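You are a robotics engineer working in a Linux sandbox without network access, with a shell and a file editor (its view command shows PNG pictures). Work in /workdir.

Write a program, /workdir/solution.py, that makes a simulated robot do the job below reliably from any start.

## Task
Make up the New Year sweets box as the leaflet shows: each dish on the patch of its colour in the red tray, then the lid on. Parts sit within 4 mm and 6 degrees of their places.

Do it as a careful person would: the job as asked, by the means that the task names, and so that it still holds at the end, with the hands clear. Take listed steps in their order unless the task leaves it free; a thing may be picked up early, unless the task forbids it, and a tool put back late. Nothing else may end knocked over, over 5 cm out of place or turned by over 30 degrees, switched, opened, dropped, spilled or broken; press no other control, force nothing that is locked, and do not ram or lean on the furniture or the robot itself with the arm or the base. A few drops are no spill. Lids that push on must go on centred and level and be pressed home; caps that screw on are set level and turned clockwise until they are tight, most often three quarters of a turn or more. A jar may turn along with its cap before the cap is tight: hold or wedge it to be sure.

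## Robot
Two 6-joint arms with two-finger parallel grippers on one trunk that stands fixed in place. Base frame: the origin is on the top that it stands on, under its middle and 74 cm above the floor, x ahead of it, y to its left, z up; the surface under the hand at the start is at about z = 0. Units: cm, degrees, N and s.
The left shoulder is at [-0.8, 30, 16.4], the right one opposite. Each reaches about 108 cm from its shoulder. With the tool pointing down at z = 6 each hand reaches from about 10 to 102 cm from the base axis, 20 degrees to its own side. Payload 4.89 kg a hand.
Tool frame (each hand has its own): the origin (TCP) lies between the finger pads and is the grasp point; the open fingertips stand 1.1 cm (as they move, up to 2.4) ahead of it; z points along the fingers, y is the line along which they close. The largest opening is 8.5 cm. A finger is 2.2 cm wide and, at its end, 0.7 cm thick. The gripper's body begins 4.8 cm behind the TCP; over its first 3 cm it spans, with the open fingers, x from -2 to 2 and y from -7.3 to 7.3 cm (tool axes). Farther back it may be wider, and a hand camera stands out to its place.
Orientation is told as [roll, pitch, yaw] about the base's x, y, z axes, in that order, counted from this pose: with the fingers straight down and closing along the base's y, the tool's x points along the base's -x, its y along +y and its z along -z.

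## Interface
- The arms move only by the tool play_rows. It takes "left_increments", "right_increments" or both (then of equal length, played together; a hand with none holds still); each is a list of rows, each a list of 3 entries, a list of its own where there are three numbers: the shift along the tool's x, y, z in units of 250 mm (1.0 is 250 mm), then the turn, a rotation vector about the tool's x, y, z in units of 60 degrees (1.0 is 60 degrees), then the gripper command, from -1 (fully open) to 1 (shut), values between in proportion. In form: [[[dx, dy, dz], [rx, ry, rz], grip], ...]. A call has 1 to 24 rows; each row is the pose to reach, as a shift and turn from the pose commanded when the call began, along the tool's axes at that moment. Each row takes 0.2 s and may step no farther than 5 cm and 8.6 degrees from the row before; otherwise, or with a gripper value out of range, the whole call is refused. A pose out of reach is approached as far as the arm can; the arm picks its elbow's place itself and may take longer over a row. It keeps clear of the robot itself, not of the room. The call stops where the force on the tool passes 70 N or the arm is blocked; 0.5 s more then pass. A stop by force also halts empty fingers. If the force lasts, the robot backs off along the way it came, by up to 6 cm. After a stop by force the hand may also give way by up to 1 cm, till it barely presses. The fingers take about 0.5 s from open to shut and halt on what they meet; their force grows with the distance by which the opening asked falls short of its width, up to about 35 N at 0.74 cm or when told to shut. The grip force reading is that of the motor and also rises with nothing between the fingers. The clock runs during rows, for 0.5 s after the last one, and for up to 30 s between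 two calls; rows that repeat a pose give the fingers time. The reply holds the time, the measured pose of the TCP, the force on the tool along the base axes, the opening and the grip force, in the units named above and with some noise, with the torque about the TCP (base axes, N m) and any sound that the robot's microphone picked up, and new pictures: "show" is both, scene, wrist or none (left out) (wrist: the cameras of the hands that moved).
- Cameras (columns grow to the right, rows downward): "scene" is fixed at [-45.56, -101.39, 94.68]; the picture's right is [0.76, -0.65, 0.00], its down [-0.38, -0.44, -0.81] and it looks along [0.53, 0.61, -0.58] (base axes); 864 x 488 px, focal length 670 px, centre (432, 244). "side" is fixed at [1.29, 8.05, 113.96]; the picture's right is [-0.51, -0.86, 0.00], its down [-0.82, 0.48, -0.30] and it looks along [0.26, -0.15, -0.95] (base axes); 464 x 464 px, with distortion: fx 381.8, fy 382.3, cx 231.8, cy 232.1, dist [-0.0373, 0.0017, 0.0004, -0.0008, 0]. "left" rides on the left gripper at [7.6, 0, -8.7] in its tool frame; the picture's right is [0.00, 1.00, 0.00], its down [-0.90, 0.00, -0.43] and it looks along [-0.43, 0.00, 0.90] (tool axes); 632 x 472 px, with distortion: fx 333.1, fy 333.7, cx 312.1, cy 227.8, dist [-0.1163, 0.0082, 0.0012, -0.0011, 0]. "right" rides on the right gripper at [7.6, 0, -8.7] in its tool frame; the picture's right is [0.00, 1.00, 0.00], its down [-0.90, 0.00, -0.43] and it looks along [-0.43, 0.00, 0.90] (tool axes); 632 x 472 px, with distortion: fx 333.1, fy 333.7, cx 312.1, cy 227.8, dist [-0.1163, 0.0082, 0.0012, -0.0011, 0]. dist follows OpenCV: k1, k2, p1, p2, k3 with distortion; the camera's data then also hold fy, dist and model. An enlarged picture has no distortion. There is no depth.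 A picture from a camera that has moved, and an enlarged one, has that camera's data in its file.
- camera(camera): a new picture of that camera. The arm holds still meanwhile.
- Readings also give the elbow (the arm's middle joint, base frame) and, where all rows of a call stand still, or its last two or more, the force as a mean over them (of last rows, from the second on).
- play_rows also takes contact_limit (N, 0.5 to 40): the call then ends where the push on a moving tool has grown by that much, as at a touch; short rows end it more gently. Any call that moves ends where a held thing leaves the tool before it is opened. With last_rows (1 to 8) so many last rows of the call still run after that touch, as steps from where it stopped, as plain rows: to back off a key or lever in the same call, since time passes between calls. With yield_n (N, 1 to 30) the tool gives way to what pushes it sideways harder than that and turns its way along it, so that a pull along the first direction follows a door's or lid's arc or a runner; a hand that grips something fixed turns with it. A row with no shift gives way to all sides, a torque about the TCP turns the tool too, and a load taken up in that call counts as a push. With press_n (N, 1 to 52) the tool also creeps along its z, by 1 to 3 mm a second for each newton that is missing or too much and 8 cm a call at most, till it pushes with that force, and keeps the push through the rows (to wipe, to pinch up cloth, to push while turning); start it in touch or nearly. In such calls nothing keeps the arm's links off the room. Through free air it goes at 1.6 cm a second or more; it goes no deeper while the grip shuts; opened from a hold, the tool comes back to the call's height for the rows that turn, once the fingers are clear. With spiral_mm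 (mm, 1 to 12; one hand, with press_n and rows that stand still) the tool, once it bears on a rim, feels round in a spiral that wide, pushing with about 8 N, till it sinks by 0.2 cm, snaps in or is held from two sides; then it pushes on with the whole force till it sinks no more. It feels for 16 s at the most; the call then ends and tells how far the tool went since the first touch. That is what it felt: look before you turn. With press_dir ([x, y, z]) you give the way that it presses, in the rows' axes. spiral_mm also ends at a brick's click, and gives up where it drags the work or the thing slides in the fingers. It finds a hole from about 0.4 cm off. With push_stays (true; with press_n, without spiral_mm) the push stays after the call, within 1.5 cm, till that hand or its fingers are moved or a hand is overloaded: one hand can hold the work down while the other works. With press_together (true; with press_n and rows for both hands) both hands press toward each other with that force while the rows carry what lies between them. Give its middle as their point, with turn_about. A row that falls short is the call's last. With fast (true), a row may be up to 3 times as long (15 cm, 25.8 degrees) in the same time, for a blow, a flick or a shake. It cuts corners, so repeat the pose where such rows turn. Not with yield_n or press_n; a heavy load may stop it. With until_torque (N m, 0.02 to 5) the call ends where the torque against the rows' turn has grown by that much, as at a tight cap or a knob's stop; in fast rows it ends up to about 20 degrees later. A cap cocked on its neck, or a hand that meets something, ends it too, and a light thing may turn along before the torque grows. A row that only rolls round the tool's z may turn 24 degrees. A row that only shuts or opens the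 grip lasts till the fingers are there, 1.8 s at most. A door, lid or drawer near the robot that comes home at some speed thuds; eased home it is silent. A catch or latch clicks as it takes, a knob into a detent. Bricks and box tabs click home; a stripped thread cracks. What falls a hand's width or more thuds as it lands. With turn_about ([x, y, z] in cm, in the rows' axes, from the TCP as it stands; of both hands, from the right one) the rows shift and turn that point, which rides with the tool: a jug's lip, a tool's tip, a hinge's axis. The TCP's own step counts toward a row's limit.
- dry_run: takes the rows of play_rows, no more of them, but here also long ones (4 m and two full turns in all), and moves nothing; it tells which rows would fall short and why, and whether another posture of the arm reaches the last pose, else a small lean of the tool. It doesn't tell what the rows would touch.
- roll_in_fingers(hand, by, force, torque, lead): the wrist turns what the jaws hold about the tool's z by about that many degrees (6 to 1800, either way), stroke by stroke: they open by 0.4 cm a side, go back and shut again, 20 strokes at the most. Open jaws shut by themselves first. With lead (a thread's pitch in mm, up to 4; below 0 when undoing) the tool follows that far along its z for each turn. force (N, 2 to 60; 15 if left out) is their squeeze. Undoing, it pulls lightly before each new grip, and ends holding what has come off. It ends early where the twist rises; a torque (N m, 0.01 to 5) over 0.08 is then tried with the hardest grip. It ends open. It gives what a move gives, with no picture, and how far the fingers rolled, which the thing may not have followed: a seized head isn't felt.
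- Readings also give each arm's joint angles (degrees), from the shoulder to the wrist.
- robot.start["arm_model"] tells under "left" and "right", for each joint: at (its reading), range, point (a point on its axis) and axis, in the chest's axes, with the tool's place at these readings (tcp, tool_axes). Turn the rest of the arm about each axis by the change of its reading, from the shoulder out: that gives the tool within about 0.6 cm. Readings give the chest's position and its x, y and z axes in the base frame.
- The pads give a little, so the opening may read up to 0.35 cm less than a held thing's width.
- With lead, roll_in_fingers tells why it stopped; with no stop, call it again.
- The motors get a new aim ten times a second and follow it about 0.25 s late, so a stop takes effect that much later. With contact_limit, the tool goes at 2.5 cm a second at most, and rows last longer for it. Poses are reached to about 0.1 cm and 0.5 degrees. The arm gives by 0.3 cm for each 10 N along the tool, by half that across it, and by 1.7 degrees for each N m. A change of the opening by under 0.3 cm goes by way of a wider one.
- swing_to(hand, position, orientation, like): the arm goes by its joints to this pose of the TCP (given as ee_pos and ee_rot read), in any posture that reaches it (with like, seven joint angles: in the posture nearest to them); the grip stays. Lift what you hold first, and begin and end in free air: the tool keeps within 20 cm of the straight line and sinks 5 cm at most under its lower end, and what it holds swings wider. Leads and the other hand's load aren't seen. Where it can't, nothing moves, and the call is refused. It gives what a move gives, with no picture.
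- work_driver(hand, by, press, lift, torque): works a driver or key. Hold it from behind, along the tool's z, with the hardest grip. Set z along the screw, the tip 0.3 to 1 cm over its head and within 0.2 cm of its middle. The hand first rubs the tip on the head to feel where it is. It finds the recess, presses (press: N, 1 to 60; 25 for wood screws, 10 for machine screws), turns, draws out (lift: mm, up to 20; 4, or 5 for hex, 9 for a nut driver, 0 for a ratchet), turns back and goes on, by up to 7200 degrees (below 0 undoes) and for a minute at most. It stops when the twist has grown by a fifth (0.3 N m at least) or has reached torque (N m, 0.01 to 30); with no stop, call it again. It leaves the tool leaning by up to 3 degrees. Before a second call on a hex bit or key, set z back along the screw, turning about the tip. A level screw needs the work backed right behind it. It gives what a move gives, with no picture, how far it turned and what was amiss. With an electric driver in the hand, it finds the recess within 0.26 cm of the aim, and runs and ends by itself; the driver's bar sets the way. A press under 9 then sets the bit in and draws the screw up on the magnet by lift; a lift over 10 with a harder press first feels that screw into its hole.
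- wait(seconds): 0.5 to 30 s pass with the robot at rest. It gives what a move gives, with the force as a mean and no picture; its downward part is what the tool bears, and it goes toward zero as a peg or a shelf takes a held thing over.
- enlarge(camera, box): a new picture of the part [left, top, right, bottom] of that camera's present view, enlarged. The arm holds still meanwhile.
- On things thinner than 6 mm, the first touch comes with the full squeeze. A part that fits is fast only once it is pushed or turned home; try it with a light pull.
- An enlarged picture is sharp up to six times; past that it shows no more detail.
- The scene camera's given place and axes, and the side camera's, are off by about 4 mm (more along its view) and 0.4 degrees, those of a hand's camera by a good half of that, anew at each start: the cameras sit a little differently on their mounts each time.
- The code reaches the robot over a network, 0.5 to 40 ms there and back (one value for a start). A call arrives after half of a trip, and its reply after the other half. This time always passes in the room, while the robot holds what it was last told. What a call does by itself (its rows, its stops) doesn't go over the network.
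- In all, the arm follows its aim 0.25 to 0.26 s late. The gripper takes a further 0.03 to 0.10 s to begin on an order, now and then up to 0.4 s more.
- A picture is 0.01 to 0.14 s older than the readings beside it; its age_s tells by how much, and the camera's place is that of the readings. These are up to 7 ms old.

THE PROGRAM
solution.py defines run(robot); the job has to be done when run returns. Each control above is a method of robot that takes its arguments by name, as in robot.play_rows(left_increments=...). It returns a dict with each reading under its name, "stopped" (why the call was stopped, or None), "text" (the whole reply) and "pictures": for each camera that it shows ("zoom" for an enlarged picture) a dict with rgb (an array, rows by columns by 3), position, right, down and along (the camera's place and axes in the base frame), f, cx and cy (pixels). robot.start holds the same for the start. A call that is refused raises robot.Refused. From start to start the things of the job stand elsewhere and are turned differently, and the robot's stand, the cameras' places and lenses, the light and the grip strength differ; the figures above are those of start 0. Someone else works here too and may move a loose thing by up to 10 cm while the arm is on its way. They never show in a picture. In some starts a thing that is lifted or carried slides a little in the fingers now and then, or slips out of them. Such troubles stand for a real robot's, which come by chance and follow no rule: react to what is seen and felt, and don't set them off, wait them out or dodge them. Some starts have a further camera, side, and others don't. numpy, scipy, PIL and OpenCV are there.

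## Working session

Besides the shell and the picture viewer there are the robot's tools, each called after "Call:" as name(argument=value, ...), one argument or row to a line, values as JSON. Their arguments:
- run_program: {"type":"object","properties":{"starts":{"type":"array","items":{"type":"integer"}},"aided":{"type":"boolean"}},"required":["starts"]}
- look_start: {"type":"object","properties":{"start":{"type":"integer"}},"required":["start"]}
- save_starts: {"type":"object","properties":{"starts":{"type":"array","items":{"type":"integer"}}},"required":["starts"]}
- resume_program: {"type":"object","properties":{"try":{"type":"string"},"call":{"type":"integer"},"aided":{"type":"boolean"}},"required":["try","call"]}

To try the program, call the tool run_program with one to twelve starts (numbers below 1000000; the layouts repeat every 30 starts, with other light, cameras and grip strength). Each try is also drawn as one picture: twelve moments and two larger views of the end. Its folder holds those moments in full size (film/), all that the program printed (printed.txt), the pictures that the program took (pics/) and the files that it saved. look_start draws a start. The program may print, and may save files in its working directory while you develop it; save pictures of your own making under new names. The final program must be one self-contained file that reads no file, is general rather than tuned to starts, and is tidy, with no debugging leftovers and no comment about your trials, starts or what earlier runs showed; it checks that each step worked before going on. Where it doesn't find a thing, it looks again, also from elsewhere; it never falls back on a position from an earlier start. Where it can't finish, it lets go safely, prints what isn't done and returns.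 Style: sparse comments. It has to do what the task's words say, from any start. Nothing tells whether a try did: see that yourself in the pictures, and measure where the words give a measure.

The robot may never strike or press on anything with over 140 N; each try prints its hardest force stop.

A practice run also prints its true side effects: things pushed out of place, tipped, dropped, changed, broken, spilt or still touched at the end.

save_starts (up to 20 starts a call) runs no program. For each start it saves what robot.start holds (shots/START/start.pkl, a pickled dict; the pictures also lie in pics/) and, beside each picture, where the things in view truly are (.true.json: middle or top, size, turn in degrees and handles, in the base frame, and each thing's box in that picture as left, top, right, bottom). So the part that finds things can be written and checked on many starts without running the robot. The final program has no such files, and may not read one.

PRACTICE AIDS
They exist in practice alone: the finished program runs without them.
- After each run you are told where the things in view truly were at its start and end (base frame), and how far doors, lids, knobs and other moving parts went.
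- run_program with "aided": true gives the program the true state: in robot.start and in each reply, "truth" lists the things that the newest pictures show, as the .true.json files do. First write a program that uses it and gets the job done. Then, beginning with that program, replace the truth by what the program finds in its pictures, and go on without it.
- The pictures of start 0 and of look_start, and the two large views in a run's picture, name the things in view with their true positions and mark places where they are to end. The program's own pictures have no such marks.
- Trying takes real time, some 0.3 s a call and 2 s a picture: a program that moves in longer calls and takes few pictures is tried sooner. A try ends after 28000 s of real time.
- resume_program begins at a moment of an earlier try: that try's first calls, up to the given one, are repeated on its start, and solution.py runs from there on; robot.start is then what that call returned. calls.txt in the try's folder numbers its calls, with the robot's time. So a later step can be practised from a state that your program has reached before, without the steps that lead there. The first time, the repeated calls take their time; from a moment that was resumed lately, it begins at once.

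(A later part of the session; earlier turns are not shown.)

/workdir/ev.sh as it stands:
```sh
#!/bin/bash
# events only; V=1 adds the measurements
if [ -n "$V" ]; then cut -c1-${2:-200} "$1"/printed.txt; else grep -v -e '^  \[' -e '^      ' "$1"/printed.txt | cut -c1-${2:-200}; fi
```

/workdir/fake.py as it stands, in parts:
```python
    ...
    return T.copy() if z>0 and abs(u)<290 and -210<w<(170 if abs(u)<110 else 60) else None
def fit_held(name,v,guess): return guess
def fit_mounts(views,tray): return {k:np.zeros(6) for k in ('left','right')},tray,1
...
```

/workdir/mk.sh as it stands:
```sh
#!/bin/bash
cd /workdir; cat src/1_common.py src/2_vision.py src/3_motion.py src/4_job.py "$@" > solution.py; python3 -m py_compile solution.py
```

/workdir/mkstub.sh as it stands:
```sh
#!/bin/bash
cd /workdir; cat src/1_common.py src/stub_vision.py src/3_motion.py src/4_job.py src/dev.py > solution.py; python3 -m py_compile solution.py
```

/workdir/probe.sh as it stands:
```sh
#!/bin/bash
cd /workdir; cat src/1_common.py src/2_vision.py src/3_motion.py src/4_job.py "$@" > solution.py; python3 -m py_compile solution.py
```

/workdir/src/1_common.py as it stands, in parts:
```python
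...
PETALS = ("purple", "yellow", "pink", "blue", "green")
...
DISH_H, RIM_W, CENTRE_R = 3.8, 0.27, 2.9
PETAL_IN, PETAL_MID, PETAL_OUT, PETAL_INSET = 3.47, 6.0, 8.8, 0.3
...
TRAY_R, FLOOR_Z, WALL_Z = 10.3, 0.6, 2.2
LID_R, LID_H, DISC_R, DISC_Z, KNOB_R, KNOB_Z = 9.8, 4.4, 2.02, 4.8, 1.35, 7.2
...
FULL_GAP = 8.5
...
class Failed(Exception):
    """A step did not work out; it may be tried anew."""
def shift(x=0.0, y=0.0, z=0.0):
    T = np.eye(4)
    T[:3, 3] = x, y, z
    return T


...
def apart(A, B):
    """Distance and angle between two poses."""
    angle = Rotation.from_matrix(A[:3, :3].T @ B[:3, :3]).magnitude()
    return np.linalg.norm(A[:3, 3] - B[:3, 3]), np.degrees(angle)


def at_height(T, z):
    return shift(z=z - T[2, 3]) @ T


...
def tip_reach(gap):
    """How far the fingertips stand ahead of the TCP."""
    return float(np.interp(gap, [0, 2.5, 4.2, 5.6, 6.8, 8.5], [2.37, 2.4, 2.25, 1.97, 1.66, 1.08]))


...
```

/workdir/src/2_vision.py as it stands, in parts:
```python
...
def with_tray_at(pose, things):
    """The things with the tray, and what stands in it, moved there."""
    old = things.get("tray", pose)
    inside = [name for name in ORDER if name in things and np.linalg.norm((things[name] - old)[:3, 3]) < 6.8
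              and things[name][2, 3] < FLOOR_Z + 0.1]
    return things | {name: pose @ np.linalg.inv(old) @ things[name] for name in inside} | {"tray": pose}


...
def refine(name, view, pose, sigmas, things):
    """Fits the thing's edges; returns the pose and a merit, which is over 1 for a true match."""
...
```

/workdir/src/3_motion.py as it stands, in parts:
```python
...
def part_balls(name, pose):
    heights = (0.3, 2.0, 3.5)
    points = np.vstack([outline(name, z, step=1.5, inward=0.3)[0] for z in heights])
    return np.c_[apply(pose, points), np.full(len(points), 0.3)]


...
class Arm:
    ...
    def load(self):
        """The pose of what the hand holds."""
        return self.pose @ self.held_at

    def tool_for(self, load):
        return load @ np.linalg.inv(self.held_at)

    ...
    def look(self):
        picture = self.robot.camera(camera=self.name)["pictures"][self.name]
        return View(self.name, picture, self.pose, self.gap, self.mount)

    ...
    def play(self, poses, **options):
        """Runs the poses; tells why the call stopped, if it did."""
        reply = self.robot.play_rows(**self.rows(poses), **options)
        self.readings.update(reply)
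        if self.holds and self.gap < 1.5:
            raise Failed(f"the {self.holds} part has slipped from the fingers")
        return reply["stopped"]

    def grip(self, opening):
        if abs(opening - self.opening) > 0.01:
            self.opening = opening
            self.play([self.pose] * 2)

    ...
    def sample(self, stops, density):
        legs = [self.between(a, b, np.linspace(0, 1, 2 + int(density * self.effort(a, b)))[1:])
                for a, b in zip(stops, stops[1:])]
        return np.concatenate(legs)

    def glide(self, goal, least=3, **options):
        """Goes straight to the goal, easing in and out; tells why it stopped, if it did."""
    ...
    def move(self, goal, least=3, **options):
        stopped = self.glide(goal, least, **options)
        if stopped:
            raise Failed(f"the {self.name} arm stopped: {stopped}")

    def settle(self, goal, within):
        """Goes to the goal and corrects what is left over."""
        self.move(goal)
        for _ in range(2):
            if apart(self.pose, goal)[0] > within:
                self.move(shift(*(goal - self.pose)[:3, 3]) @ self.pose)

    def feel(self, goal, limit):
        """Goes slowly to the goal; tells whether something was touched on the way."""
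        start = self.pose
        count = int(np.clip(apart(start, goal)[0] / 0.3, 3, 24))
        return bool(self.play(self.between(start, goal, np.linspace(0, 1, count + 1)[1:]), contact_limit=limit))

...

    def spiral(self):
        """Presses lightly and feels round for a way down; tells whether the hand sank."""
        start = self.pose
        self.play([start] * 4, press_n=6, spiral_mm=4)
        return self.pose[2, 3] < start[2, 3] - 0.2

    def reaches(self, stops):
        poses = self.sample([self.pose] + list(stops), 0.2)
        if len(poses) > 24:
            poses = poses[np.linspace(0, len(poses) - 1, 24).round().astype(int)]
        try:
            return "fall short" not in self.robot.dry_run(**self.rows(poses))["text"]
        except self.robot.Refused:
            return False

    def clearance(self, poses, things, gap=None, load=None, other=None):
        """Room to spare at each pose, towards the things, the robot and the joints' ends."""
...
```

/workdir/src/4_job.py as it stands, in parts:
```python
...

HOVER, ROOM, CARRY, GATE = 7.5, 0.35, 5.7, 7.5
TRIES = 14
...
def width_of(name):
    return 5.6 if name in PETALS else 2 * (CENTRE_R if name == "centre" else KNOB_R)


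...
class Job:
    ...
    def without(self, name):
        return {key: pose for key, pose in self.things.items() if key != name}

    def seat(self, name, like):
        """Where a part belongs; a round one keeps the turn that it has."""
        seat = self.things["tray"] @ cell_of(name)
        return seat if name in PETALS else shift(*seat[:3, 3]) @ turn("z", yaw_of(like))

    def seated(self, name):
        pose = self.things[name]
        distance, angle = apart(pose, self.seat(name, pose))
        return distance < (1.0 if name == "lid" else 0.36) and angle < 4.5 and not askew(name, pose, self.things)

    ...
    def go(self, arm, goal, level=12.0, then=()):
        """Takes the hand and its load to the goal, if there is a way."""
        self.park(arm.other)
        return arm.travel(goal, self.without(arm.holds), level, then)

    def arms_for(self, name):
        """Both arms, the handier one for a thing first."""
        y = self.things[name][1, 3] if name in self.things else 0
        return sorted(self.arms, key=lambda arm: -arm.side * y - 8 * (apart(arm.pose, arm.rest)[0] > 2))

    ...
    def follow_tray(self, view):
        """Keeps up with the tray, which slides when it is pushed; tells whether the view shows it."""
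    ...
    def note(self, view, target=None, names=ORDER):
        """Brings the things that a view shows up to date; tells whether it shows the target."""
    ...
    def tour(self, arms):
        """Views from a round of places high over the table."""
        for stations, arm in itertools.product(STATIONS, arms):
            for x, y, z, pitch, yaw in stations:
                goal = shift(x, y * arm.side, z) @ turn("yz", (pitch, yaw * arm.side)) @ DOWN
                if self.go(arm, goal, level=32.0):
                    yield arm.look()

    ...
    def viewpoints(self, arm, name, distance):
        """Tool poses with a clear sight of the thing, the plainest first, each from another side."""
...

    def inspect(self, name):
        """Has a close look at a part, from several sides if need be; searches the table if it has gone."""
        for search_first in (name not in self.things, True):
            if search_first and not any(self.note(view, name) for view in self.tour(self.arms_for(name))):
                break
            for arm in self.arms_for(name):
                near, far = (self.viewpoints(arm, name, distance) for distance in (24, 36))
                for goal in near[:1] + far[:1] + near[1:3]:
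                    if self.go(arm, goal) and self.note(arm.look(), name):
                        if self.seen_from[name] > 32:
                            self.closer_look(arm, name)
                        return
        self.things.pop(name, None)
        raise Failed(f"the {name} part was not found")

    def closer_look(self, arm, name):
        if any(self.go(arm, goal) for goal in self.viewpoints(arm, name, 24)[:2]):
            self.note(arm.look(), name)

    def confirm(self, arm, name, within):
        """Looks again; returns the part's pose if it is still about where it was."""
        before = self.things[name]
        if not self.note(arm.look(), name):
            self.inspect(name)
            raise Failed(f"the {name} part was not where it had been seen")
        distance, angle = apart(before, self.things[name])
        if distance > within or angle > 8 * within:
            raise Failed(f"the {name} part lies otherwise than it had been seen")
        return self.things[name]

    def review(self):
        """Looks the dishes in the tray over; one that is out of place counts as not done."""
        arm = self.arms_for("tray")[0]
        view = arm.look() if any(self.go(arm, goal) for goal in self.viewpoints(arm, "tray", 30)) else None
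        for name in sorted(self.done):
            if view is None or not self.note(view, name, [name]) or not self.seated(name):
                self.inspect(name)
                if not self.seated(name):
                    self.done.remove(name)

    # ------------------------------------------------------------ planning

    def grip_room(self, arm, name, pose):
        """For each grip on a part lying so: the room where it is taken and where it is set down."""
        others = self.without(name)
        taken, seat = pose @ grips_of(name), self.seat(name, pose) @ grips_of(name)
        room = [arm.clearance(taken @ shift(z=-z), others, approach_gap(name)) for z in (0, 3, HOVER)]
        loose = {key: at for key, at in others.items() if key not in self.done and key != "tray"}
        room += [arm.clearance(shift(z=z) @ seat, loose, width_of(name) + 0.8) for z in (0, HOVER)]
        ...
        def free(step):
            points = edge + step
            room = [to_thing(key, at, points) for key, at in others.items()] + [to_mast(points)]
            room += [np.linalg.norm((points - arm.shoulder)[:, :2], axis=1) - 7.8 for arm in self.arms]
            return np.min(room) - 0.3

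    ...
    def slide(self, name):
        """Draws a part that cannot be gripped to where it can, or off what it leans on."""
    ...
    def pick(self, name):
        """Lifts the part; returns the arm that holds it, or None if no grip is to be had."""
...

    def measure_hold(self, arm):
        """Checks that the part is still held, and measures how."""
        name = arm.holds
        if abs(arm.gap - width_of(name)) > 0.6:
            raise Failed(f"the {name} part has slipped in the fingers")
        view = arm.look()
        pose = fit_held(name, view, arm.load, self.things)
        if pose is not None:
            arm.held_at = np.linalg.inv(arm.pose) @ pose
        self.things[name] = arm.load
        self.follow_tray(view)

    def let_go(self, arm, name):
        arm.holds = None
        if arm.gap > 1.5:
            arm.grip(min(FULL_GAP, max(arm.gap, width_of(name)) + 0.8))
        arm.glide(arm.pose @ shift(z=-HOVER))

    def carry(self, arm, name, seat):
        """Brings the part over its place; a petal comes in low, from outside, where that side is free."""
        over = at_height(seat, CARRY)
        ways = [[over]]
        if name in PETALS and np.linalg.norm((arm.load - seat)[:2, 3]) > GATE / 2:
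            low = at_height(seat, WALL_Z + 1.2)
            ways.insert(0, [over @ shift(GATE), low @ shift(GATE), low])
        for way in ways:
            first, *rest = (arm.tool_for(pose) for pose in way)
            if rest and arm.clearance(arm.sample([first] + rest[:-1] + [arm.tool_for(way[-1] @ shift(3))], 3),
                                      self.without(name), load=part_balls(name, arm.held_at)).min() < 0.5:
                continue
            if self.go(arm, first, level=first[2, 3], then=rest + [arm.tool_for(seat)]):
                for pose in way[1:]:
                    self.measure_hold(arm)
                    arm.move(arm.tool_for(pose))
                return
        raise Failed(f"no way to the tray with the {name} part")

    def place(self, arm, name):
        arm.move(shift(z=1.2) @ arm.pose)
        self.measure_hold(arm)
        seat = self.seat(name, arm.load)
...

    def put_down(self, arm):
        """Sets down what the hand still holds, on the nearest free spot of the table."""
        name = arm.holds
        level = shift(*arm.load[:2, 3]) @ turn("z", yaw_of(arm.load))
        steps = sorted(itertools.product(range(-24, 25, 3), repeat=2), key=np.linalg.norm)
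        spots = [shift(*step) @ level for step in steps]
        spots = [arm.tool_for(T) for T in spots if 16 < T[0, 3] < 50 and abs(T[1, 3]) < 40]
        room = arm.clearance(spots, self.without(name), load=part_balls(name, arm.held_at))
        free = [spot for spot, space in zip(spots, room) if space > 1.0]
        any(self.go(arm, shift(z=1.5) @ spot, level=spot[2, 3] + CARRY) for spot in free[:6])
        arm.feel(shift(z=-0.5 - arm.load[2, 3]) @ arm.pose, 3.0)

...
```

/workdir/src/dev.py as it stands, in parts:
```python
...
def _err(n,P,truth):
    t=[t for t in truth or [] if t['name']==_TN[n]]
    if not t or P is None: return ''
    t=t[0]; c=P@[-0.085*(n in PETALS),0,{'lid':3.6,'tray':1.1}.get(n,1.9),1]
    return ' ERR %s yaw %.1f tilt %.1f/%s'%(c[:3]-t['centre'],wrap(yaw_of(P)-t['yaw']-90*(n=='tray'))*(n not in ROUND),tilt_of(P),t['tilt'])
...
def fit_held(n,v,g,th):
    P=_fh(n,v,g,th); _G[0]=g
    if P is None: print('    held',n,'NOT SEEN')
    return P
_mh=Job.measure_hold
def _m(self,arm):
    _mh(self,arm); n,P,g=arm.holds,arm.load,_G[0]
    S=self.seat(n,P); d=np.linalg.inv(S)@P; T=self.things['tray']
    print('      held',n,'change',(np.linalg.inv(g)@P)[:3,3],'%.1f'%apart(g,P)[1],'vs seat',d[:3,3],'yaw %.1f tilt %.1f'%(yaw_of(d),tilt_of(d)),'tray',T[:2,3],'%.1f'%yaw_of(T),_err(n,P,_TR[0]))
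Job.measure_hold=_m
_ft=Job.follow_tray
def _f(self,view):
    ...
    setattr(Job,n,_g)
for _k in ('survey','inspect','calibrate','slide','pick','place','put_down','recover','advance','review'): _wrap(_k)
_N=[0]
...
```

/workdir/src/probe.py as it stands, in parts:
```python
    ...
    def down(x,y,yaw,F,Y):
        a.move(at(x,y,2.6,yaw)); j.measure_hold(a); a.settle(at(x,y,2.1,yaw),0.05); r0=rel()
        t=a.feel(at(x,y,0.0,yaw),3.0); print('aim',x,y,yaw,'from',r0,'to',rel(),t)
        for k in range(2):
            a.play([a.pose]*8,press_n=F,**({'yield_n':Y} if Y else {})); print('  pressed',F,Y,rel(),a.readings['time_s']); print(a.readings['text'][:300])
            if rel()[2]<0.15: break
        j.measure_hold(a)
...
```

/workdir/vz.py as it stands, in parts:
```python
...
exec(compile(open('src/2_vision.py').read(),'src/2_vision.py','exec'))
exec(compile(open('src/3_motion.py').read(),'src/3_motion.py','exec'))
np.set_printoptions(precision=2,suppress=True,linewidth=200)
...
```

```bash
cd /workdir && grep -v -e '^left_' -e '^time_s' -e '^  \[' runs/019_start22/printed.txt | cut -c1-230
```

```text
      held purple change [-0.04 -0.05  0.07] 0.4 vs seat [ 0.17 -0.12  2.71] yaw 0.4 tilt 0.4 tray [32.    2.07] -0.1  ERR [-0.03  0.03  0.1 ] yaw 0.3 tilt 0.4/1
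      held purple change [0.03 0.02 0.  ] 0.1 vs seat [0.09 0.04 2.63] yaw -0.2 tilt 0.1 tray [32.03  2.07] -0.1  ERR [ 0.01 -0.04  0.03] yaw -0.3 tilt 0.1/0
      touch left to [33.84 -3.82  4.41] at [33.89 -3.74  5.51] ['contact_limit'] F [0.1, -0.1, -1.2] M [0.01, -0.03, -0.02] gap 5.6 stopped in row 5 (left hand): the force on the tool changed by as much []
aim 0.15 0 0 from [ 0.19 -0.06  2.06 -0.2   0.12] to [ 0.08  0.08  1.1  -0.2   0.12] True
    play left to [33.89 -3.74  5.51] at [33.83 -3.76  4.48] ['press_n', 'yield_n'] F [-1.0, 2.2, 5.1] M [-0.01, -0.02, -0.04] gap 5.6  []
  pressed 6 1 [0.09 0.01 0.07 0.19 0.14] 166.5
      held purple change [-0.05  0.02 -0.01] 0.4 vs seat [0.06 0.02 0.06] yaw 0.1 tilt 0.3 tray [32.01  2.08] 0.1  ERR [-0.02 -0.    0.06] yaw 0.3 tilt 0.3/0
      held purple change [ 0.03 -0.05 -0.01] 0.3 vs seat [-0.33 -0.01  2.57] yaw -0.1 tilt 0.4 tray [31.99  2.05] -0.2  ERR [ 0.   -0.06  0.06] yaw -0.2 tilt 0.4/0
      touch left to [33.67 -3.36  4.43] at [33.77 -3.4   5.35] ['contact_limit'] F [0.2, -1.7, 0.2] M [-0.04, 0.01, 0.03] gap 5.6 stopped in row 6 (left hand): the force on the tool changed by as much []
aim -0.35 0 0 from [-0.39 -0.05  2.13  0.01  0.12] to [-0.29  0.07  0.92  0.01  0.15] True
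    play left to [33.77 -3.4   5.35] at [33.71 -3.61  4.49] ['press_n', 'yield_n'] F [-1.1, -0.3, -0.8] M [-0.02, -0.02, -0.02] gap 5.6  []
  pressed 6 1 [-0.1  -0.05  0.06  0.11  0.13] 177.2
left
      held purple change [-0.04  0.04 -0.  ] 0.1 vs seat [-0.13 -0.06  0.06] yaw -0.1 tilt 0.0 tray [32.01  2.06] 0.1  ERR [-0.04 -0.05  0.05] yaw 0.0 tilt 0.0/0
      held purple change [ 0.03 -0.02 -0.02] 0.2 vs seat [-0.1   0.39  2.54] yaw -0.1 tilt 0.2 tray [32.01  2.06] -0.0  ERR [-0.02 -0.04  0.03] yaw -0.1 tilt 0.2/0
      touch left to [34.   -3.53  4.45] at [34.02 -3.59  5.21] ['contact_limit'] F [-1.2, -0.4, 0.0] M [-0.03, 0.0, -0.03] gap 5.6 stopped in row 6 (left hand): the force on the tool changed by as much []
aim -0.1 0.25 0 from [-0.09  0.22  2.07 -0.08  0.23] to [-0.05  0.27  0.76  0.32  0.28] True
    play left to [34.02 -3.59  5.21] at [33.93 -3.62  4.48] ['press_n', 'yield_n'] F [-1.3, 1.9, 5.5] M [-0.12, 0.09, 0.01] gap 5.6  []
  pressed 6 1 [-0.03  0.16  0.03  0.22  0.09] 188.0
      held purple change [0.01 0.02 0.03] 0.3 vs seat [-0.02  0.11  0.05] yaw 0.1 tilt 0.2 tray [32.04  2.08] 0.3  ERR [-0.01  0.01  0.05] yaw 0.4 tilt 0.2/0
      held purple change [-0.01 -0.05  0.02] 0.4 vs seat [ 0.03 -0.03  2.65] yaw 2.3 tilt 0.2 tray [32.02  2.08] 0.1  ERR [-0.06  0.02  0.05] yaw 0.3 tilt 0.2/0
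      touch left to [33.8  -3.58  4.41] at [33.77 -3.63  5.  ] ['contact_limit'] F [-0.6, 0.6, 0.4] M [0.03, -0.02, -0.03] gap 5.6 stopped in row 7 (left hand): the force on the tool changed by as much []
aim -0.1 0 2.5 from [-0.1  -0.03  2.11  2.67  0.22] to [-0.05 -0.06  0.59  2.67  0.22] True
    play left to [33.77 -3.63  5.  ] at [33.76 -3.67  4.49] ['press_n', 'yield_n'] F [-0.9, 0.2, 5.2] M [0.0, -0.04, 0.0] gap 5.6  []
  pressed 6 1 [-0.02 -0.07  0.08  2.27  0.13] 196.9
      held purple change [-0.03  0.03 -0.05] 0.3 vs seat [-0.04 -0.07  0.03] yaw 2.2 tilt 0.2 tray [32.02  2.08] 0.3  ERR [-0.01 -0.01  0.03] yaw 0.5 tilt 0.2/0
      held purple change [-0.01  0.02  0.03] 0.1 vs seat [ 0.32 -0.02  2.72] yaw 0.0 tilt 0.4 tray [32.01  2.12] 0.2  ERR [ 0.03 -0.02  0.03] yaw 0.2 tilt 0.4/0
      touch left to [33.76 -4.01  4.43] at [33.69 -4.04  5.97] ['contact_limit'] F [0.2, 1.9, 0.1] M [0.02, 0.02, -0.03] gap 5.6 stopped in row 3 (left hand): the force on the tool changed by as much []
aim 0.3 -0.15 0 from [ 0.25 -0.32  2.08  0.04  0.2 ] to [ 0.32 -0.23  1.54  0.04  0.2 ] True
    play left to [33.69 -4.04  5.97] at [33.69 -3.79  5.47] ['press_n', 'yield_n'] F [-0.5, 3.0, 1.4] M [0.09, 0.04, -0.03] gap 5.6  []
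  pressed 6 1 [ 0.07 -0.16  1.04 -0.16  0.15] 207.3
    play left to [33.69 -3.79  5.47] at [33.72 -3.77  4.48] ['press_n', 'yield_n'] F [-1.9, 1.7, 7.1] M [-0.01, -0.02, -0.01] gap 5.6  []
  pressed 6 1 [ 0.07 -0.12  0.05 -0.16  0.2 ] 209.4
      held purple change [ 0.01  0.   -0.  ] 0.3 vs seat [ 0.04 -0.13  0.05] yaw -0.2 tilt 0.1 tray [32.03  2.08] 0.3  ERR [-0.02 -0.02  0.05] yaw 0.2 tilt 0.1/0
      held purple change [-0.02 -0.    0.01] 0.2 vs seat [0.18 0.1  2.54] yaw -0.1 tilt 0.1 tray [32.03  2.08] 0.2  ERR [0.03 0.02 0.04] yaw 0.1 tilt 0.1/0
      touch left to [33.88 -3.85  4.42] at [33.87 -3.86  5.65] ['contact_limit'] F [-0.4, 2.5, -0.1] M [0.04, -0.03, 0.03] gap 5.6 stopped in row 4 (left hand): the force on the tool changed by as much []
aim 0.15 0 0 from [ 0.18  0.02  2.05 -0.12  0.15] to [ 0.16  0.    1.23 -0.12  0.22] True
    play left to [33.87 -3.86  5.65] at [33.85 -3.88  4.78] ['press_n'] F [-0.5, 2.3, 0.1] M [0.09, -0.03, 0.02] gap 5.6  []
  pressed 8 0 [ 0.18 -0.02  0.36 -0.12  0.22] 220.1
    play left to [33.85 -3.88  4.78] at [33.9  -3.88  4.48] ['press_n'] F [-2.0, 2.0, 5.3] M [0.1, 0.12, 0.02] gap 5.6  []
  pressed 8 0 [ 0.19  0.02  0.06 -0.12  0.14] 222.2
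      held purple change [ 0.   -0.02 -0.03] 0.2 vs seat [0.05 0.01 0.04] yaw 0.1 tilt 0.3 tray [32.06  1.94] 0.2  ERR [ 0.03 -0.03  0.04] yaw 0.3 tilt 0.3/0
      held purple change [0.02 0.03 0.  ] 0.3 vs seat [-0.29  0.04  2.71] yaw 0.2 tilt 0.2 tray [32.1   1.92] -0.1  ERR [-0.03 -0.03  0.01] yaw 0.1 tilt 0.2/0
      touch left to [33.74 -3.53  4.44] at [33.82 -3.73  4.82] ['contact_limit'] F [0.5, 0.1, -1.1] M [0.0, -0.01, 0.01] gap 5.6 stopped in row 6 (left hand): the force on the tool changed by as much []
aim -0.35 0 0 from [-0.29 -0.03  2.    0.16  0.21] to [-0.14  0.    0.38  0.16  0.21] True
    play left to [33.82 -3.73  4.82] at [33.79 -3.68  4.49] ['press_n'] F [-1.3, -3.4, 7.0] M [0.02, 0.0, 0.04] gap 5.6  []
  pressed 8 0 [-0.18 -0.01  0.05  0.16  0.2 ] 233.3
      held purple change [-0.01 -0.02  0.  ] 0.4 vs seat [-0.13 -0.04  0.05] yaw 0.2 tilt 0.2 tray [32.07  1.97] 0.1  ERR [ 0.02 -0.04  0.06] yaw 0.3 tilt 0.2/0
      held purple change [ 0.01 -0.01  0.01] 0.4 vs seat [-0.07  0.17  2.55] yaw -0.1 tilt 0.3 tray [32.09  1.99] 0.1  ERR [-0.05 -0.01  0.05] yaw 0.0 tilt 0.3/0
      touch left to [34.09 -3.6   4.42] at [34.09 -3.62  5.44] ['contact_limit'] F [-0.3, -0.1, 0.0] M [0.01, 0.01, -0.02] gap 5.6 stopped in row 5 (left hand): the force on the tool changed by as much []
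aim -0.1 0.25 0 from [-0.07  0.28  2.05 -0.15  0.36] to [-0.07  0.24  1.02 -0.15  0.19] True
    play left to [34.09 -3.62  5.44] at [34.05 -3.67  4.49] ['press_n'] F [-3.1, -1.4, 7.6] M [0.11, 0.14, 0.08] gap 5.6  []
  pressed 8 0 [-0.04  0.18  0.07 -0.05  0.16] 244.0
      held purple change [-0.    0.04 -0.01] 0.4 vs seat [-0.    0.13  0.06] yaw -0.1 tilt 0.2 tray [32.13  2.04] 0.4  ERR [ 0.01 -0.03  0.06] yaw 0.3 tilt 0.2/0
    play left to [34.05 -3.67  7.03] at [34.07 -3.55  6.63] [] F [0.4, 0.5, -0.7] M [0.03, -0.01, -0.02] gap 5.6  []
      held purple change [-0.01 -0.02 -0.01] 0.3 vs seat [-0.2   0.02  2.57] yaw 2.4 tilt 0.2 tray [32.13  2.02] 0.3  ERR [-0.06 -0.   -0.02] yaw -0.3 tilt 0.2/0
      touch left to [33.91 -3.65  4.45] at [33.95 -3.73  5.4 ] ['contact_limit'] F [0.5, 1.1, -1.4] M [0.0, 0.0, 0.0] gap 5.6 stopped in row 6 (left hand): the force on the tool changed by as much []
aim -0.1 0 2.5 from [-0.07  0.01  2.1   2.37  0.18] to [-0.02  0.01  0.95  2.37  0.18] True
    play left to [33.95 -3.73  5.4 ] at [33.93 -3.72  4.47] ['press_n'] F [-3.0, 2.7, 7.2] M [-0.02, 0.0, -0.21] gap 5.6  []
  pressed 8 0 [-0.04 -0.    0.02  2.47  0.18] 252.6
      held purple change [ 0.01 -0.03  0.01] 0.2 vs seat [-0.05 -0.06  0.04] yaw 2.2 tilt 0.3 tray [32.13  2.01] 0.6  ERR [-0.06  0.02  0.04] yaw -0.2 tilt 0.3/0
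      held purple change [-0.02  0.01 -0.02] 0.2 vs seat [ 0.2  -0.13  2.63] yaw -0.1 tilt 0.3 tray [32.15  2.03] 0.7  ERR [-0.01  0.01  0.03] yaw -0.5 tilt 0.3/0
      touch left to [33.97 -4.07  4.45] at [33.96 -4.01  5.92] ['contact_limit'] F [0.3, 0.6, -0.4] M [0.02, 0.02, -0.02] gap 5.6 stopped in row 4 (left hand): the force on the tool changed by as much []
aim 0.3 -0.15 0 from [ 0.26 -0.27  2.21 -0.14  0.34] to [ 0.24 -0.14  1.47 -0.24  0.03] True
    play left to [33.96 -4.01  5.92] at [33.96 -3.94  4.72] ['press_n'] F [-1.4, 3.3, -0.5] M [0.06, 0.02, -0.03] gap 5.6  []
  pressed 8 0 [ 0.15 -0.11  0.27 -0.24  0.3 ] 262.9
    play left to [33.96 -3.94  4.72] at [33.95 -3.94  4.47] ['press_n'] F [-1.4, 2.9, 8.7] M [0.03, 0.03, -0.02] gap 5.6  []
  pressed 8 0 [ 0.17 -0.13  0.02 -0.24  0.03] 265.1
      held purple change [0.03 0.05 0.02] 0.3 vs seat [ 0.04 -0.12  0.04] yaw -0.4 tilt 0.2 tray [32.22  1.89] 1.0  ERR [0.03 0.01 0.05] yaw 0.6 tilt 0.2/0
    play left to [33.95 -3.94  7.03] at [34.1  -4.01  6.6 ] [] F [-1.1, 0.4, -0.9] M [-0.01, -0.01, 0.04] gap 5.6  []
```

```bash
cd /workdir && cp -r src src_old2 && python3 - <<'EOF'
import re
p='src/4_job.py'; s=open(p).read()
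a=s.index('    def measure_hold(self, arm):'); b=s.index('    def put_down(self, arm):')
new='''    def measure_hold(self, arm):
        """Checks that the part is still held and measures how; tells whether the tray has kept its place."""
        name, tray = arm.holds, self.things["tray"]
        if abs(arm.gap - width_of(name)) > 0.6:
            raise Failed(f"the {name} part has slipped in the fingers")
        view = arm.look()
        pose = fit_held(name, view, arm.load, self.things)
        if pose is not None:
            arm.held_at = np.linalg.inv(arm.pose) @ pose
        self.things[name] = arm.load
        self.follow_tray(view)
        distance, angle = apart(tray, self.things["tray"])
        return distance < 0.8 and angle < 5

    def let_go(self, arm, name):
        arm.holds = None
        if arm.gap > 1.5:
            arm.grip(min(FULL_GAP, max(arm.gap, width_of(name)) + 0.8))
        arm.glide(arm.pose @ shift(z=-HOVER))

    def over_seat(self, arm, z, out=0.0):
        """The tool's pose with its load at a height over its place, or some way outside of it."""
        return arm.tool_for(at_height(self.seat(arm.holds, arm.load), z) @ shift(out))

    def carry(self, arm, name):
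        """Brings the part over its place; a petal comes in low, from outside, where that side is free."""
        ways = [[(CARRY, 0)]]
        if name in PETALS and np.linalg.norm((arm.pose - self.over_seat(arm, 0))[:2, 3]) > GATE / 2:
            ways.insert(0, [(CARRY, GATE), (LOW, GATE), (LOW, 0)])
        for way in ways:
            first, *rest = (self.over_seat(arm, *stop) for stop in way)
            if rest and arm.clearance(arm.sample([first, rest[0], self.over_seat(arm, LOW, 3)], 3),
                                      self.without(name), load=part_balls(name, arm.held_at)).min() < 0.5:
                continue
            if self.go(arm, first, level=first[2, 3], then=rest + [self.over_seat(arm, FLOOR_Z)]):
                return all(self.measure_hold(arm) and not arm.feel(self.over_seat(arm, *stop), 4.0)
                           for stop in way[1:])
        raise Failed(f"no way to the tray with the {name} part")

    def insert(self, arm, name, grope):
        """Lowers the part into its snug place and presses it home; tells whether it went down."""
        def height():
            return arm.load[2, 3]

        def bottom():
            """The fingers that hold the centre dish have to stay above the petals."""
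            tips = arm.pose[2, 3] - height() - tip_reach(arm.gap)
            return FLOOR_Z + max(0.0, DISH_H + 0.08 - tips) * (name == "centre")

        if not self.measure_hold(arm):
            return False
        if height() > FLOOR_Z + DISH_H:
            arm.settle(self.over_seat(arm, height()), 0.1)
            if arm.feel(self.over_seat(arm, WALL_Z + 0.9), 3.0) or not self.measure_hold(arm):
                return False
        arm.settle(self.over_seat(arm, WALL_Z + 0.5), 0.06)
        arm.feel(self.over_seat(arm, bottom()), 3.0)
        if name != "centre":
            arm.ease_down(6.0)
            if grope and height() > WALL_Z - 0.4:
                arm.spiral()
            if name == "lid" and height() < WALL_Z - 0.4:
                arm.ease_down(14.0)
        if height() > bottom() + 0.2:
            self.measure_hold(arm)
        return height() < bottom() + 0.25

    def place(self, arm, name):
        arm.move(shift(z=1.2) @ arm.pose)
        for attempt in range(4):
            self.measure_hold(arm)
            if self.carry(arm, name) and self.insert(arm, name, grope=attempt > 0):
                break
            arm.move(shift(z=max(0, CARRY - arm.load[2, 3])) @ arm.pose)
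        else:
            raise Failed(f"the {name} part does not go down into its place")
        self.things[name] = at_height(arm.load, FLOOR_Z)
        self.let_go(arm, name)
        if not self.note(arm.look(), name):
            self.inspect(name)

'''
s=s[:a]+new+s[b:]
s=s.replace("HOVER, ROOM, CARRY, GATE = 7.5, 0.35, 5.7, 7.5","HOVER, ROOM, CARRY, LOW, GATE = 7.5, 0.35, 5.7, 3.4, 7.5")
a=s.index('    def review(self):'); b=s.index('    # ------------------------------------------------------------ planning')
new='''    def review(self):
        """Looks the tray and its dishes over, unless the lid is in the way; one out of place counts as not done."""
        if "lid" in self.things and apart(self.things["lid"], self.things["tray"])[0] < LID_R + PETAL_OUT:
            return
        for view in itertools.chain(self.views_of("tray"), self.tour(self.arms)):
            if self.note(view, "tray"):
                break
        else:
            raise Failed("the tray was not found")
        for name in sorted(self.done):
            if not self.note(view, name, [name]) or not self.seated(name):
                self.done.remove(name)

'''
s=s[:a]+new+s[b:]
old=s[s.index('    def inspect(self, name):'):s.index('    def closer_look(self')]
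new='''    def views_of(self, name):
        """Views of a thing from several sides, by either hand."""
        for arm in self.arms_for(name):
            near, far = (self.viewpoints(arm, name, distance + 6 * (name == "tray")) for distance in (24, 36))
            for goal in near[:1] + far[:1] + near[1:3]:
                if self.go(arm, goal):
                    yield arm.look()

    def inspect(self, name):
        """Has a close look at a part; searches the table if it has gone."""
        for search_first in (name not in self.things, True):
            if search_first and not any(self.note(view, name) for view in self.tour(self.arms_for(name))):
                break
            if any(self.note(view, name) for view in self.views_of(name)):
                if self.seen_from[name] > 32:
                    any(self.note(view, name) for view in itertools.islice(self.views_of(name), 1))
                return
        self.things.pop(name, None)
        raise Failed(f"the {name} part was not found")

'''
s=s.replace(old,new)
old=s[s.index('    def closer_look(self'):s.index('    def confirm(self')]
s=s.replace(old,'')
open(p,'w').write(s)

p='src/3_motion.py'; s=open(p).read()
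old=s[s.index('    def spiral(self):'):s.index('    def reaches(self')]
new='''    def ease_down(self, force):
        """Presses along the tool, giving way to the sides, till the hand sinks no more."""
        for _ in range(4):
            start = self.pose
            self.play([start] * 8, press_n=force, yield_n=1)
            if self.pose[2, 3] > start[2, 3] - 0.1:
                return

    def spiral(self):
        """Presses lightly and feels round for a way down."""
        self.play([self.pose] * 4, press_n=6, spiral_mm=4)

'''
s=s.replace(old,new)
open(p,'w').write(s)
EOF
grep -n "def recover" -A 55 src/4_job.py
```

```text
437:    def recover(self, arm):
438-        """Leaves the hand empty and the part at rest, and finds where that is."""
439-        name = arm.holds
440-        try:
441-            if arm.gap > 1.5:
442-                self.put_down(arm)
443-        except Failed as trouble:
444-            print(trouble)
445-            if arm.gap > 1.5:
446-                arm.feel(shift(z=-0.5 - arm.load[2, 3]) @ arm.pose, 3.0)
447-        finally:
448-            pose, others = arm.load, self.without(name)
449-            foot = apply(pose, outline(name, 0.0, 1.0, 0.5)[0])
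450-            falls = [z for z in np.arange(0, pose[2, 3], 0.2)
451-                     if min(to_thing(key, at, foot - [0, 0, z]).min() for key, at in others.items()) < 0]
452-            self.things[name] = shift(z=-min(falls, default=pose[2, 3])) @ pose
453-            self.let_go(arm, name)
454-        self.inspect(name)
455-
456-    def advance(self, name):
457-        """Does the next thing that the part needs."""
458-        if name not in self.things:
459-            self.inspect(name)
460-        if not self.seated(name):
461-            arm = self.pick(name)
462-            if arm:
463-                self.place(arm, name)
464-            else:
465-                self.slide(name)
466-        if self.seated(name):
467-            self.done.add(name)
468-            if name == "centre":
469-                self.review()
470-
471-    def work(self):
472-        for arm in self.arms:
473-            arm.move(at_height(arm.pose, max(35.0, arm.pose[2, 3])))
474-        self.calibrate(self.survey())
475-        tries = collections.Counter()
476-        while self.left() and tries[self.left()[0]] < TRIES:
477-            name = self.left()[0]
478-            tries[name] += 1 if name in self.things else 5
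479-            try:
480-                for arm in self.arms:
481-                    if arm.holds:
482-                        self.recover(arm)
483-                self.advance(name)
484-            except Failed as trouble:
485-                print(trouble)
486-
487-    def left(self):
488-        return [name for name in ORDER if name not in self.done]
489-
490-    def finish(self):
491-        for arm in self.arms:
492-            if arm.holds:
```

```bash
cd /workdir && python3 - <<'EOF'
p='src/4_job.py'; s=open(p).read()
s=s.replace('''            if not self.note(view, name, [name]) or not self.seated(name):
                self.done.remove(name)

''','''            if not self.note(view, name, [name]) or not self.seated(name):
                self.done.remove(name)
                self.inspect(name)
                if self.seated(name):
                    self.done.add(name)

''')
s=s.replace('''            self.let_go(arm, name)
        self.inspect(name)

    def advance''','''            self.let_go(arm, name)
        self.inspect(name)
        self.review()

    def advance''')
s=s.replace('''        if not self.seated(name):
            arm = self.pick(name)
            if arm:
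                self.place(arm, name)
            else:
                self.slide(name)
        if self.seated(name):''','''        if name == "lid" or not self.seated(name):
            arm = self.pick(name)
            if arm is None:
                return self.slide(name)
            self.place(arm, name)
        if self.seated(name):''')
open(p,'w').write(s)
p='src/dev.py'; s=open(p).read()
s=s.replace("    _mh(self,arm); n,P,g","    r=_mh(self,arm); n,P,g").replace("_err(n,P,_TR[0]))\nJob.measure_hold","_err(n,P,_TR[0]))\n    return r\nJob.measure_hold")
s=s.replace("for _k in ('survey',","for _k in ('insert','survey',")
open(p,'w').write(s)
p='fake.py'; s=open(p).read()
s=s.replace("def fit_held(name,v,guess): return guess","def fit_held(name,v,guess,things): return guess\ndef refine(name,v,pose,sig,things): return pose,2\ndef with_tray_at(pose,things): return things|{'tray':pose}")
open(p,'w').write(s)
EOF
export OMP_NUM_THREADS=1 OPENBLAS_NUM_THREADS=1; timeout 500 python3 fake.py 0 1 2 3 8; ./mk.sh src/dev.py
```

```text
0 The sweets box is made up.
     pu:rg ye:r pi:rg -S -S bl:rg gr:lg ce:l li:r | calls 164 t 308 over dishes 62 tray 88 cpu 12
1 The sweets box is made up.
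     pu:lg -S -S ye:l pi:rg bl:lg gr:lg ce:l li:r | calls 163 t 314 over dishes 57 tray 73 cpu 14
2 The sweets box is made up.
     pu:lg -S ye:rg pi:rg -S bl:rg gr:lg -S ce:r li:r | calls 170 t 335 over dishes 67 tray 62 cpu 17
3 The sweets box is made up.
     pu:lg ye:rg pi:rg -S bl:rg gr:lg ce:l li:r | calls 158 t 304 over dishes 60 tray 78 cpu 9
8 The sweets box is made up.
     pu:l ye:rg -S pi:rg -S bl:lg gr:lg ce:r li:r | calls 166 t 310 over dishes 76 tray 71 cpu 9
```

Call:
run_program(
  starts=[0,1,2,3,8,17],
  aided=true,
)

```text
start 0: the program ran to its end; ended at 843 s after 328 calls; force stops 0; side effects: none; picture: runs/020_start0/film.png
truly, at the start (base frame, cm): pink petal dish middle [13.9, -16.7, 1.9], turned -17.0 degrees; yellow petal dish middle [22.3, 25.6, 1.9], turned -102.0 degrees; green petal dish middle [36.3, 9.9, 1.9], turned 163.0 degrees; blue petal dish middle [20.6, -30.6, 1.9], turned -98.0 degrees; purple petal dish middle [11.8, 6.2, 1.9], turned -99.0 degrees; round centre dish middle [43.2, 25.6, 1.9], turned 164.0 degrees; gift tray lid middle [37.4, -35.1, 3.6], turned 0.0 degrees; leaflet middle [62.4, -8.0, 13.3], turned -90.0 degrees; round gift tray middle [32.0, -8.0, 1.1], turned -90.0 degrees; matcha biscuit pack middle [45.4, -85.7, 1.1], turned -99.0 degrees
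truly, at the end (base frame, cm): pink petal dish middle [37.9, -7.9, 2.5], turned 0.0 degrees; yellow petal dish middle [33.9, -2.4, 2.5], turned 72.0 degrees; green petal dish middle [27.2, -4.5, 2.5], turned 144.0 degrees; blue petal dish middle [27.2, -11.5, 2.5], turned -144.0 degrees; purple petal dish middle [33.8, -13.5, 2.5], turned -72.0 degrees; round centre dish middle [32.0, -8.0, 2.5], turned 170.0 degrees; gift tray lid middle [32.1, -8.2, 4.2], turned 0.0 degrees
tilt 0.0  off seat 0.23 2.5  ERR [-0.02 -0.    0.  ] yaw -0.2 tilt 0.0/0
      saw pink [37.99 -7.94  0.6 ] yaw 0.1 tilt 0.0  off seat 0.18 2.1  ERR [ 0.01 -0.04  0.  ] yaw 0.1 tilt 0.0/0
      saw purple [ 33.8  -13.61   0.6 ] yaw -72.1 tilt 0.0  off seat 0.27 2.4  ERR [-0.02 -0.03 -0.  ] yaw -0.1 tilt 0.0/0
      saw yellow [33.92 -2.3   0.6 ] yaw 72.0 tilt 0.0  off seat 0.31 2.3  ERR [-0.    0.02 -0.  ] yaw -0.0 tilt 0.0/0
pick ['lid'] t=770
  [70] t=784 call 303 look right advance/pick/confirm [ 37.4 -35.2  15.1] gap 5.09
      saw lid [ 37.32 -35.08   0.  ] yaw 0.0 tilt 0.0  off seat 27.62 0.0  ERR [-0.08  0.02  0.  ] yaw 0.0 tilt 0.0/0
  [71] t=788 call 305 look right advance/pick/confirm [ 37.3 -35.1   9.8] gap 5.09
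      saw lid [ 37.31 -35.08   0.  ] yaw 0.0 tilt 0.0  off seat 27.61 0.0  ERR [-0.09  0.02  0.  ] yaw 0.0 tilt 0.0/0
place ['right', 'lid'] t=797
  [72] t=799 call 310 look right advance/place/measure_hold [ 37.4 -35.    8.7] gap 2.79
      held lid change [-0.01 -0.04  0.13] 0.6 vs seat [27.03  5.19  0.64] yaw -0.0 tilt 0.4 tray [32.   -7.99] 2.2  ERR [-0.1   0.02  0.05] yaw -0.0 tilt 0.4/0
insert ['right', 'lid'] t=807
  [73] t=807 call 314 look right place/insert/measure_hold [32.  -8.2 13.2] gap 2.79
      held lid change [0.03 0.02 0.01] 0.2 vs seat [ 0.17 -0.01  5.09] yaw 0.0 tilt 0.3 tray [32.   -7.99] 2.2  ERR [-0.14  0.05 -0.  ] yaw -0.0 tilt 0.3/0
  [74] t=814 call 317 look right place/insert/measure_hold [32.1 -7.9 10.6] gap 2.79
      held lid change [-0.02 -0.01 -0.03] 0.1 vs seat [-0.17 -0.06  2.52] yaw 0.0 tilt 0.3 tray [32.   -7.99] 2.2  ERR [-0.14  0.07  0.03] yaw -0.0 tilt 0.3/1
      touch right to [32.09 -8.06  8.09] at [32.13 -8.22  8.15] ['contact_limit'] F [0.5, 0.3, -2.8] M [0.04, -0.04, -0.03] gap 2.79 stopped in row 7 (right hand): the force on the tool changed by as muc []
    play right to [32.13 -8.22  8.15] at [32.11 -8.23  8.15] ['press_n', 'yield_n'] F [1.7, 1.3, 2.1] M [-0.05, -0.01, 0.04] gap 2.79  []
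    play right to [32.11 -8.23  8.15] at [32.11 -8.23  8.15] ['press_n', 'yield_n'] F [-0.7, 1.0, 13.3] M [-0.08, 0.04, 0.02] gap 2.79  []
    play right to [32.14 -8.29 15.64] at [32.05 -8.26 14.93] [] F [-0.8, -0.4, 0.4] M [-0.02, 0.04, 0.01] gap 3.58  []
  [75] t=834 call 326 look right work/advance/place [32.  -8.3 14.9] gap 3.58
      saw lid [32.   -8.18  0.6 ] yaw -89.7 tilt 0.0  off seat 0.19 0.0  ERR [-0.1   0.02  0.  ] yaw -0.0 tilt 0.0/0
The sweets box is made up.
real 2329 s cpu 289 s looks 76

start 1: the simulator could not run this start; take another

start 2: the simulator could not run this start; take another

start 3: the simulator could not run this start; take another

start 8: the simulator could not run this start; take another

start 17: the simulator could not run this start; take another
```

```bash
cd /workdir; ls runs/020*; free -m; nproc; for d in runs/020*; do echo $d; tail -3 $d/printed.txt | cut -c1-200; tail -1 $d/calls.txt; done; ps aux --sort=-%cpu | head
```

```text
runs/020_start0:
calls.txt
film
film.png
log.pkl
pics
printed.txt
solution.py

runs/020_start1:
pics
printed.txt
solution.py

runs/020_start17:
pics
printed.txt
solution.py

runs/020_start2:
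pics
printed.txt
solution.py

runs/020_start3:
pics
printed.txt
solution.py

runs/020_start8:
pics
printed.txt
solution.py
               total        used        free      shared  buff/cache   available
Mem:            3987         351        3649          13         204        3635
Swap:              0           0           0
2
runs/020_start0
      saw lid [32.   -8.18  0.6 ] yaw -89.7 tilt 0.0  off seat 0.19 0.0  ERR [-0.1   0.02  0.  ] yaw -0.0 tilt 0.0/0
The sweets box is made up.
real 2329 s cpu 289 s looks 76
328 842.5 s play_rows
runs/020_start1
calibrate [] t=39
  [7] t=48 call 30 look right run/work/calibrate [32.5  2.  26.5] gap 8.55
  [8] t=52 call 33 look right run/work/calibrate [33.4  4.8 13. ] gap 8.55
runs/020_start17
calibrate [] t=38
  [7] t=51 call 32 look left run/work/calibrate [32.6 12.5 26.4] gap 8.5
  [8] t=55 call 35 look left run/work/calibrate [33.3  9.1 12.9] gap 8.5
runs/020_start2
calibrate [] t=38
  [7] t=46 call 30 look right run/work/calibrate [32.1 -3.3 26.6] gap 8.51
  [8] t=51 call 33 look right run/work/calibrate [33.1 -0.2 12.9] gap 8.51
runs/020_start3
    play left to [36. 27. 58.] at [36.16 26.86 57.63] [] F [0.2, 0.6, 0.1] M [0.0, 0.02, 0.0] gap 8.51  []
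  [4] t=32 call 21 look right work/survey/tour [ 38.1 -31.1  34. ] gap 8.51
  [5] t=40 call 24 look right work/survey/tour [ 33.8 -12.1  33.9] gap 8.51
runs/020_start8
  [2] t=20 call 13 look left work/survey/tour [26.  12.  32.1] gap 8.53
  [3] t=26 call 16 look left work/survey/tour [36.  33.1 32. ] gap 8.53
  [4] t=35 call 21 look right work/survey/tour [ 38.  -31.   33.9] gap 8.53
USER       PID %CPU %MEM    VSZ   RSS TTY      STAT START   TIME COMMAND
root        48  2.6  0.0      0     0 ?        S    15:53   6:22 [kswapd0]
root         1  0.5  0.3  68716 14356 ?        S<Ll 15:53   1:16 /process_api --firecracker-init --addr 0.0.0.0:2024 --max-ws-buffer-size 32768 --block-local-connections --log-vsock-port 5002 --control-vsock-port 5001 --listen-vsock-port 2024 --tcp-readiness-only --auth-required
root      5383  0.3  0.0      0     0 ?        I    19:35   0:04 [kdamond.0]
root        47  0.1  0.0      0     0 ?        I<   15:53   0:24 [kworker/1:1H-kblockd]
root      4534  0.1  0.0      0     0 ?        I    19:28   0:01 [kworker/1:1-virtio_vsock]
root      7642  0.0  0.0      0     0 ?        I    19:41   0:00 [kworker/0:0-mm_percpu_wq]
root        15  0.0  0.0      0     0 ?        I    15:53   0:03 [rcu_preempt]
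tail: cannot open 'runs/020_start17/calls.txt' for reading: No such file or directory
tail: cannot open 'runs/020_start2/calls.txt' for reading: No such file or directory
tail: cannot open 'runs/020_start3/calls.txt' for reading: No such file or directory
tail: cannot open 'runs/020_start8/calls.txt' for reading: No such file or directory
```

```bash
cd /workdir && ./ev.sh runs/020_start0 180
```

```text
survey [] t=2
calibrate [] t=40
   tray [32.01 -7.98]  ERR [0.01 0.02 0.  ] yaw 0.0 tilt 0.0/0 leaflet [53.05 -8.23] corner [74. 53.] [array([ 0.11, -0.06,  0.08,  0.09,  0.09,  0.14]), array([ 0.26, -0.1 , -0.04
pick ['purple'] t=141
place ['right', 'purple'] t=190
insert ['right', 'purple'] t=216
    play right to [ 33.9  -13.62   4.49] at [ 33.91 -13.6    4.47] ['press_n', 'yield_n'] F [0.6, 1.6, 5.8] M [-0.05, 0.07, 0.02] gap 5.59  []
pick ['yellow'] t=234
place ['right', 'yellow'] t=266
insert ['right', 'yellow'] t=284
    play right to [34.23 -2.38  5.63] at [34.21 -2.39  4.56] ['press_n', 'yield_n'] F [-2.0, 0.1, 5.0] M [-0.04, 0.03, -0.04] gap 5.55  []
    play right to [34.21 -2.39  4.56] at [34.21 -2.39  4.56] ['press_n', 'yield_n'] F [0.4, 0.6, 4.0] M [-0.06, 0.01, -0.02] gap 5.55  []
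pick ['pink'] t=313
place ['right', 'pink'] t=341
    play right to [ 13.92 -16.78   9.49] at [ 13.95 -16.81   9.58] [] F [-0.4, -0.9, 0.0] M [-0.01, 0.03, 0.02] gap 0.0 stopped in row 3 (right hand): the held thing left the tool;
the pink part has slipped from the fingers
recover ['right'] t=348
inspect ['pink'] t=350
review [] t=356
pick ['pink'] t=364
place ['right', 'pink'] t=393
    play right to [30.   24.    9.74] at [21.8   5.31  9.86] [] F [-0.9, 0.0, 0.0] M [-0.01, -0.01, -0.01] gap 0.0 stopped in row 10 (right hand): the held thing left the tool; the
the pink part has slipped from the fingers
recover ['right'] t=403
inspect ['pink'] t=405
    target pink NOT SEEN
review [] t=442
pick ['pink'] t=448
place ['right', 'pink'] t=475
insert ['right', 'pink'] t=504
    play right to [37.95 -8.4   5.03] at [37.98 -8.41  5.01] ['press_n', 'yield_n'] F [0.2, 1.7, 5.0] M [-0.06, 0.08, -0.02] gap 5.59  []
pick ['blue'] t=521
slide ['blue'] t=521
    play right to [ 23.19 -20.88   6.13] at [ 23.07 -20.79   6.14] ['press_n', 'press_dir'] F [-0.3, -1.9, 5.0] M [-0.08, 0.03, -0.03] gap 0.01  []
pick ['blue'] t=551
place ['right', 'blue'] t=575
insert ['right', 'blue'] t=598
    play right to [ 27.09 -11.48   5.41] at [ 27.12 -11.52   4.45] ['press_n', 'yield_n'] F [-1.6, -1.0, 5.6] M [0.02, -0.05, -0.01] gap 5.58  []
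    play right to [ 27.12 -11.52   4.45] at [ 27.13 -11.51   4.45] ['press_n', 'yield_n'] F [-1.3, -0.4, 6.2] M [0.07, -0.04, -0.02] gap 5.58  []
pick ['green'] t=618
place ['left', 'green'] t=654
insert ['left', 'green'] t=679
    play left to [27.08 -4.54  5.31] at [27.06 -4.53  4.51] ['press_n', 'yield_n'] F [1.3, -0.9, 4.9] M [-0.01, -0.03, 0.01] gap 5.59  []
    play left to [27.06 -4.53  4.51] at [27.07 -4.53  4.51] ['press_n', 'yield_n'] F [-2.8, -0.8, 5.3] M [-0.03, -0.04, -0.04] gap 5.59  []
pick ['centre'] t=695
place ['left', 'centre'] t=721
insert ['left', 'centre'] t=733
review [] t=754
pick ['lid'] t=770
place ['right', 'lid'] t=797
insert ['right', 'lid'] t=807
    play right to [32.13 -8.22  8.15] at [32.11 -8.23  8.15] ['press_n', 'yield_n'] F [1.7, 1.3, 2.1] M [-0.05, -0.01, 0.04] gap 2.79  []
    play right to [32.11 -8.23  8.15] at [32.11 -8.23  8.15] ['press_n', 'yield_n'] F [-0.7, 1.0, 13.3] M [-0.08, 0.04, 0.02] gap 2.79  []
    play right to [32.14 -8.29 15.64] at [32.05 -8.26 14.93] [] F [-0.8, -0.4, 0.4] M [-0.02, 0.04, 0.01] gap 3.58  []
The sweets box is made up.
real 2329 s cpu 289 s looks 76
```

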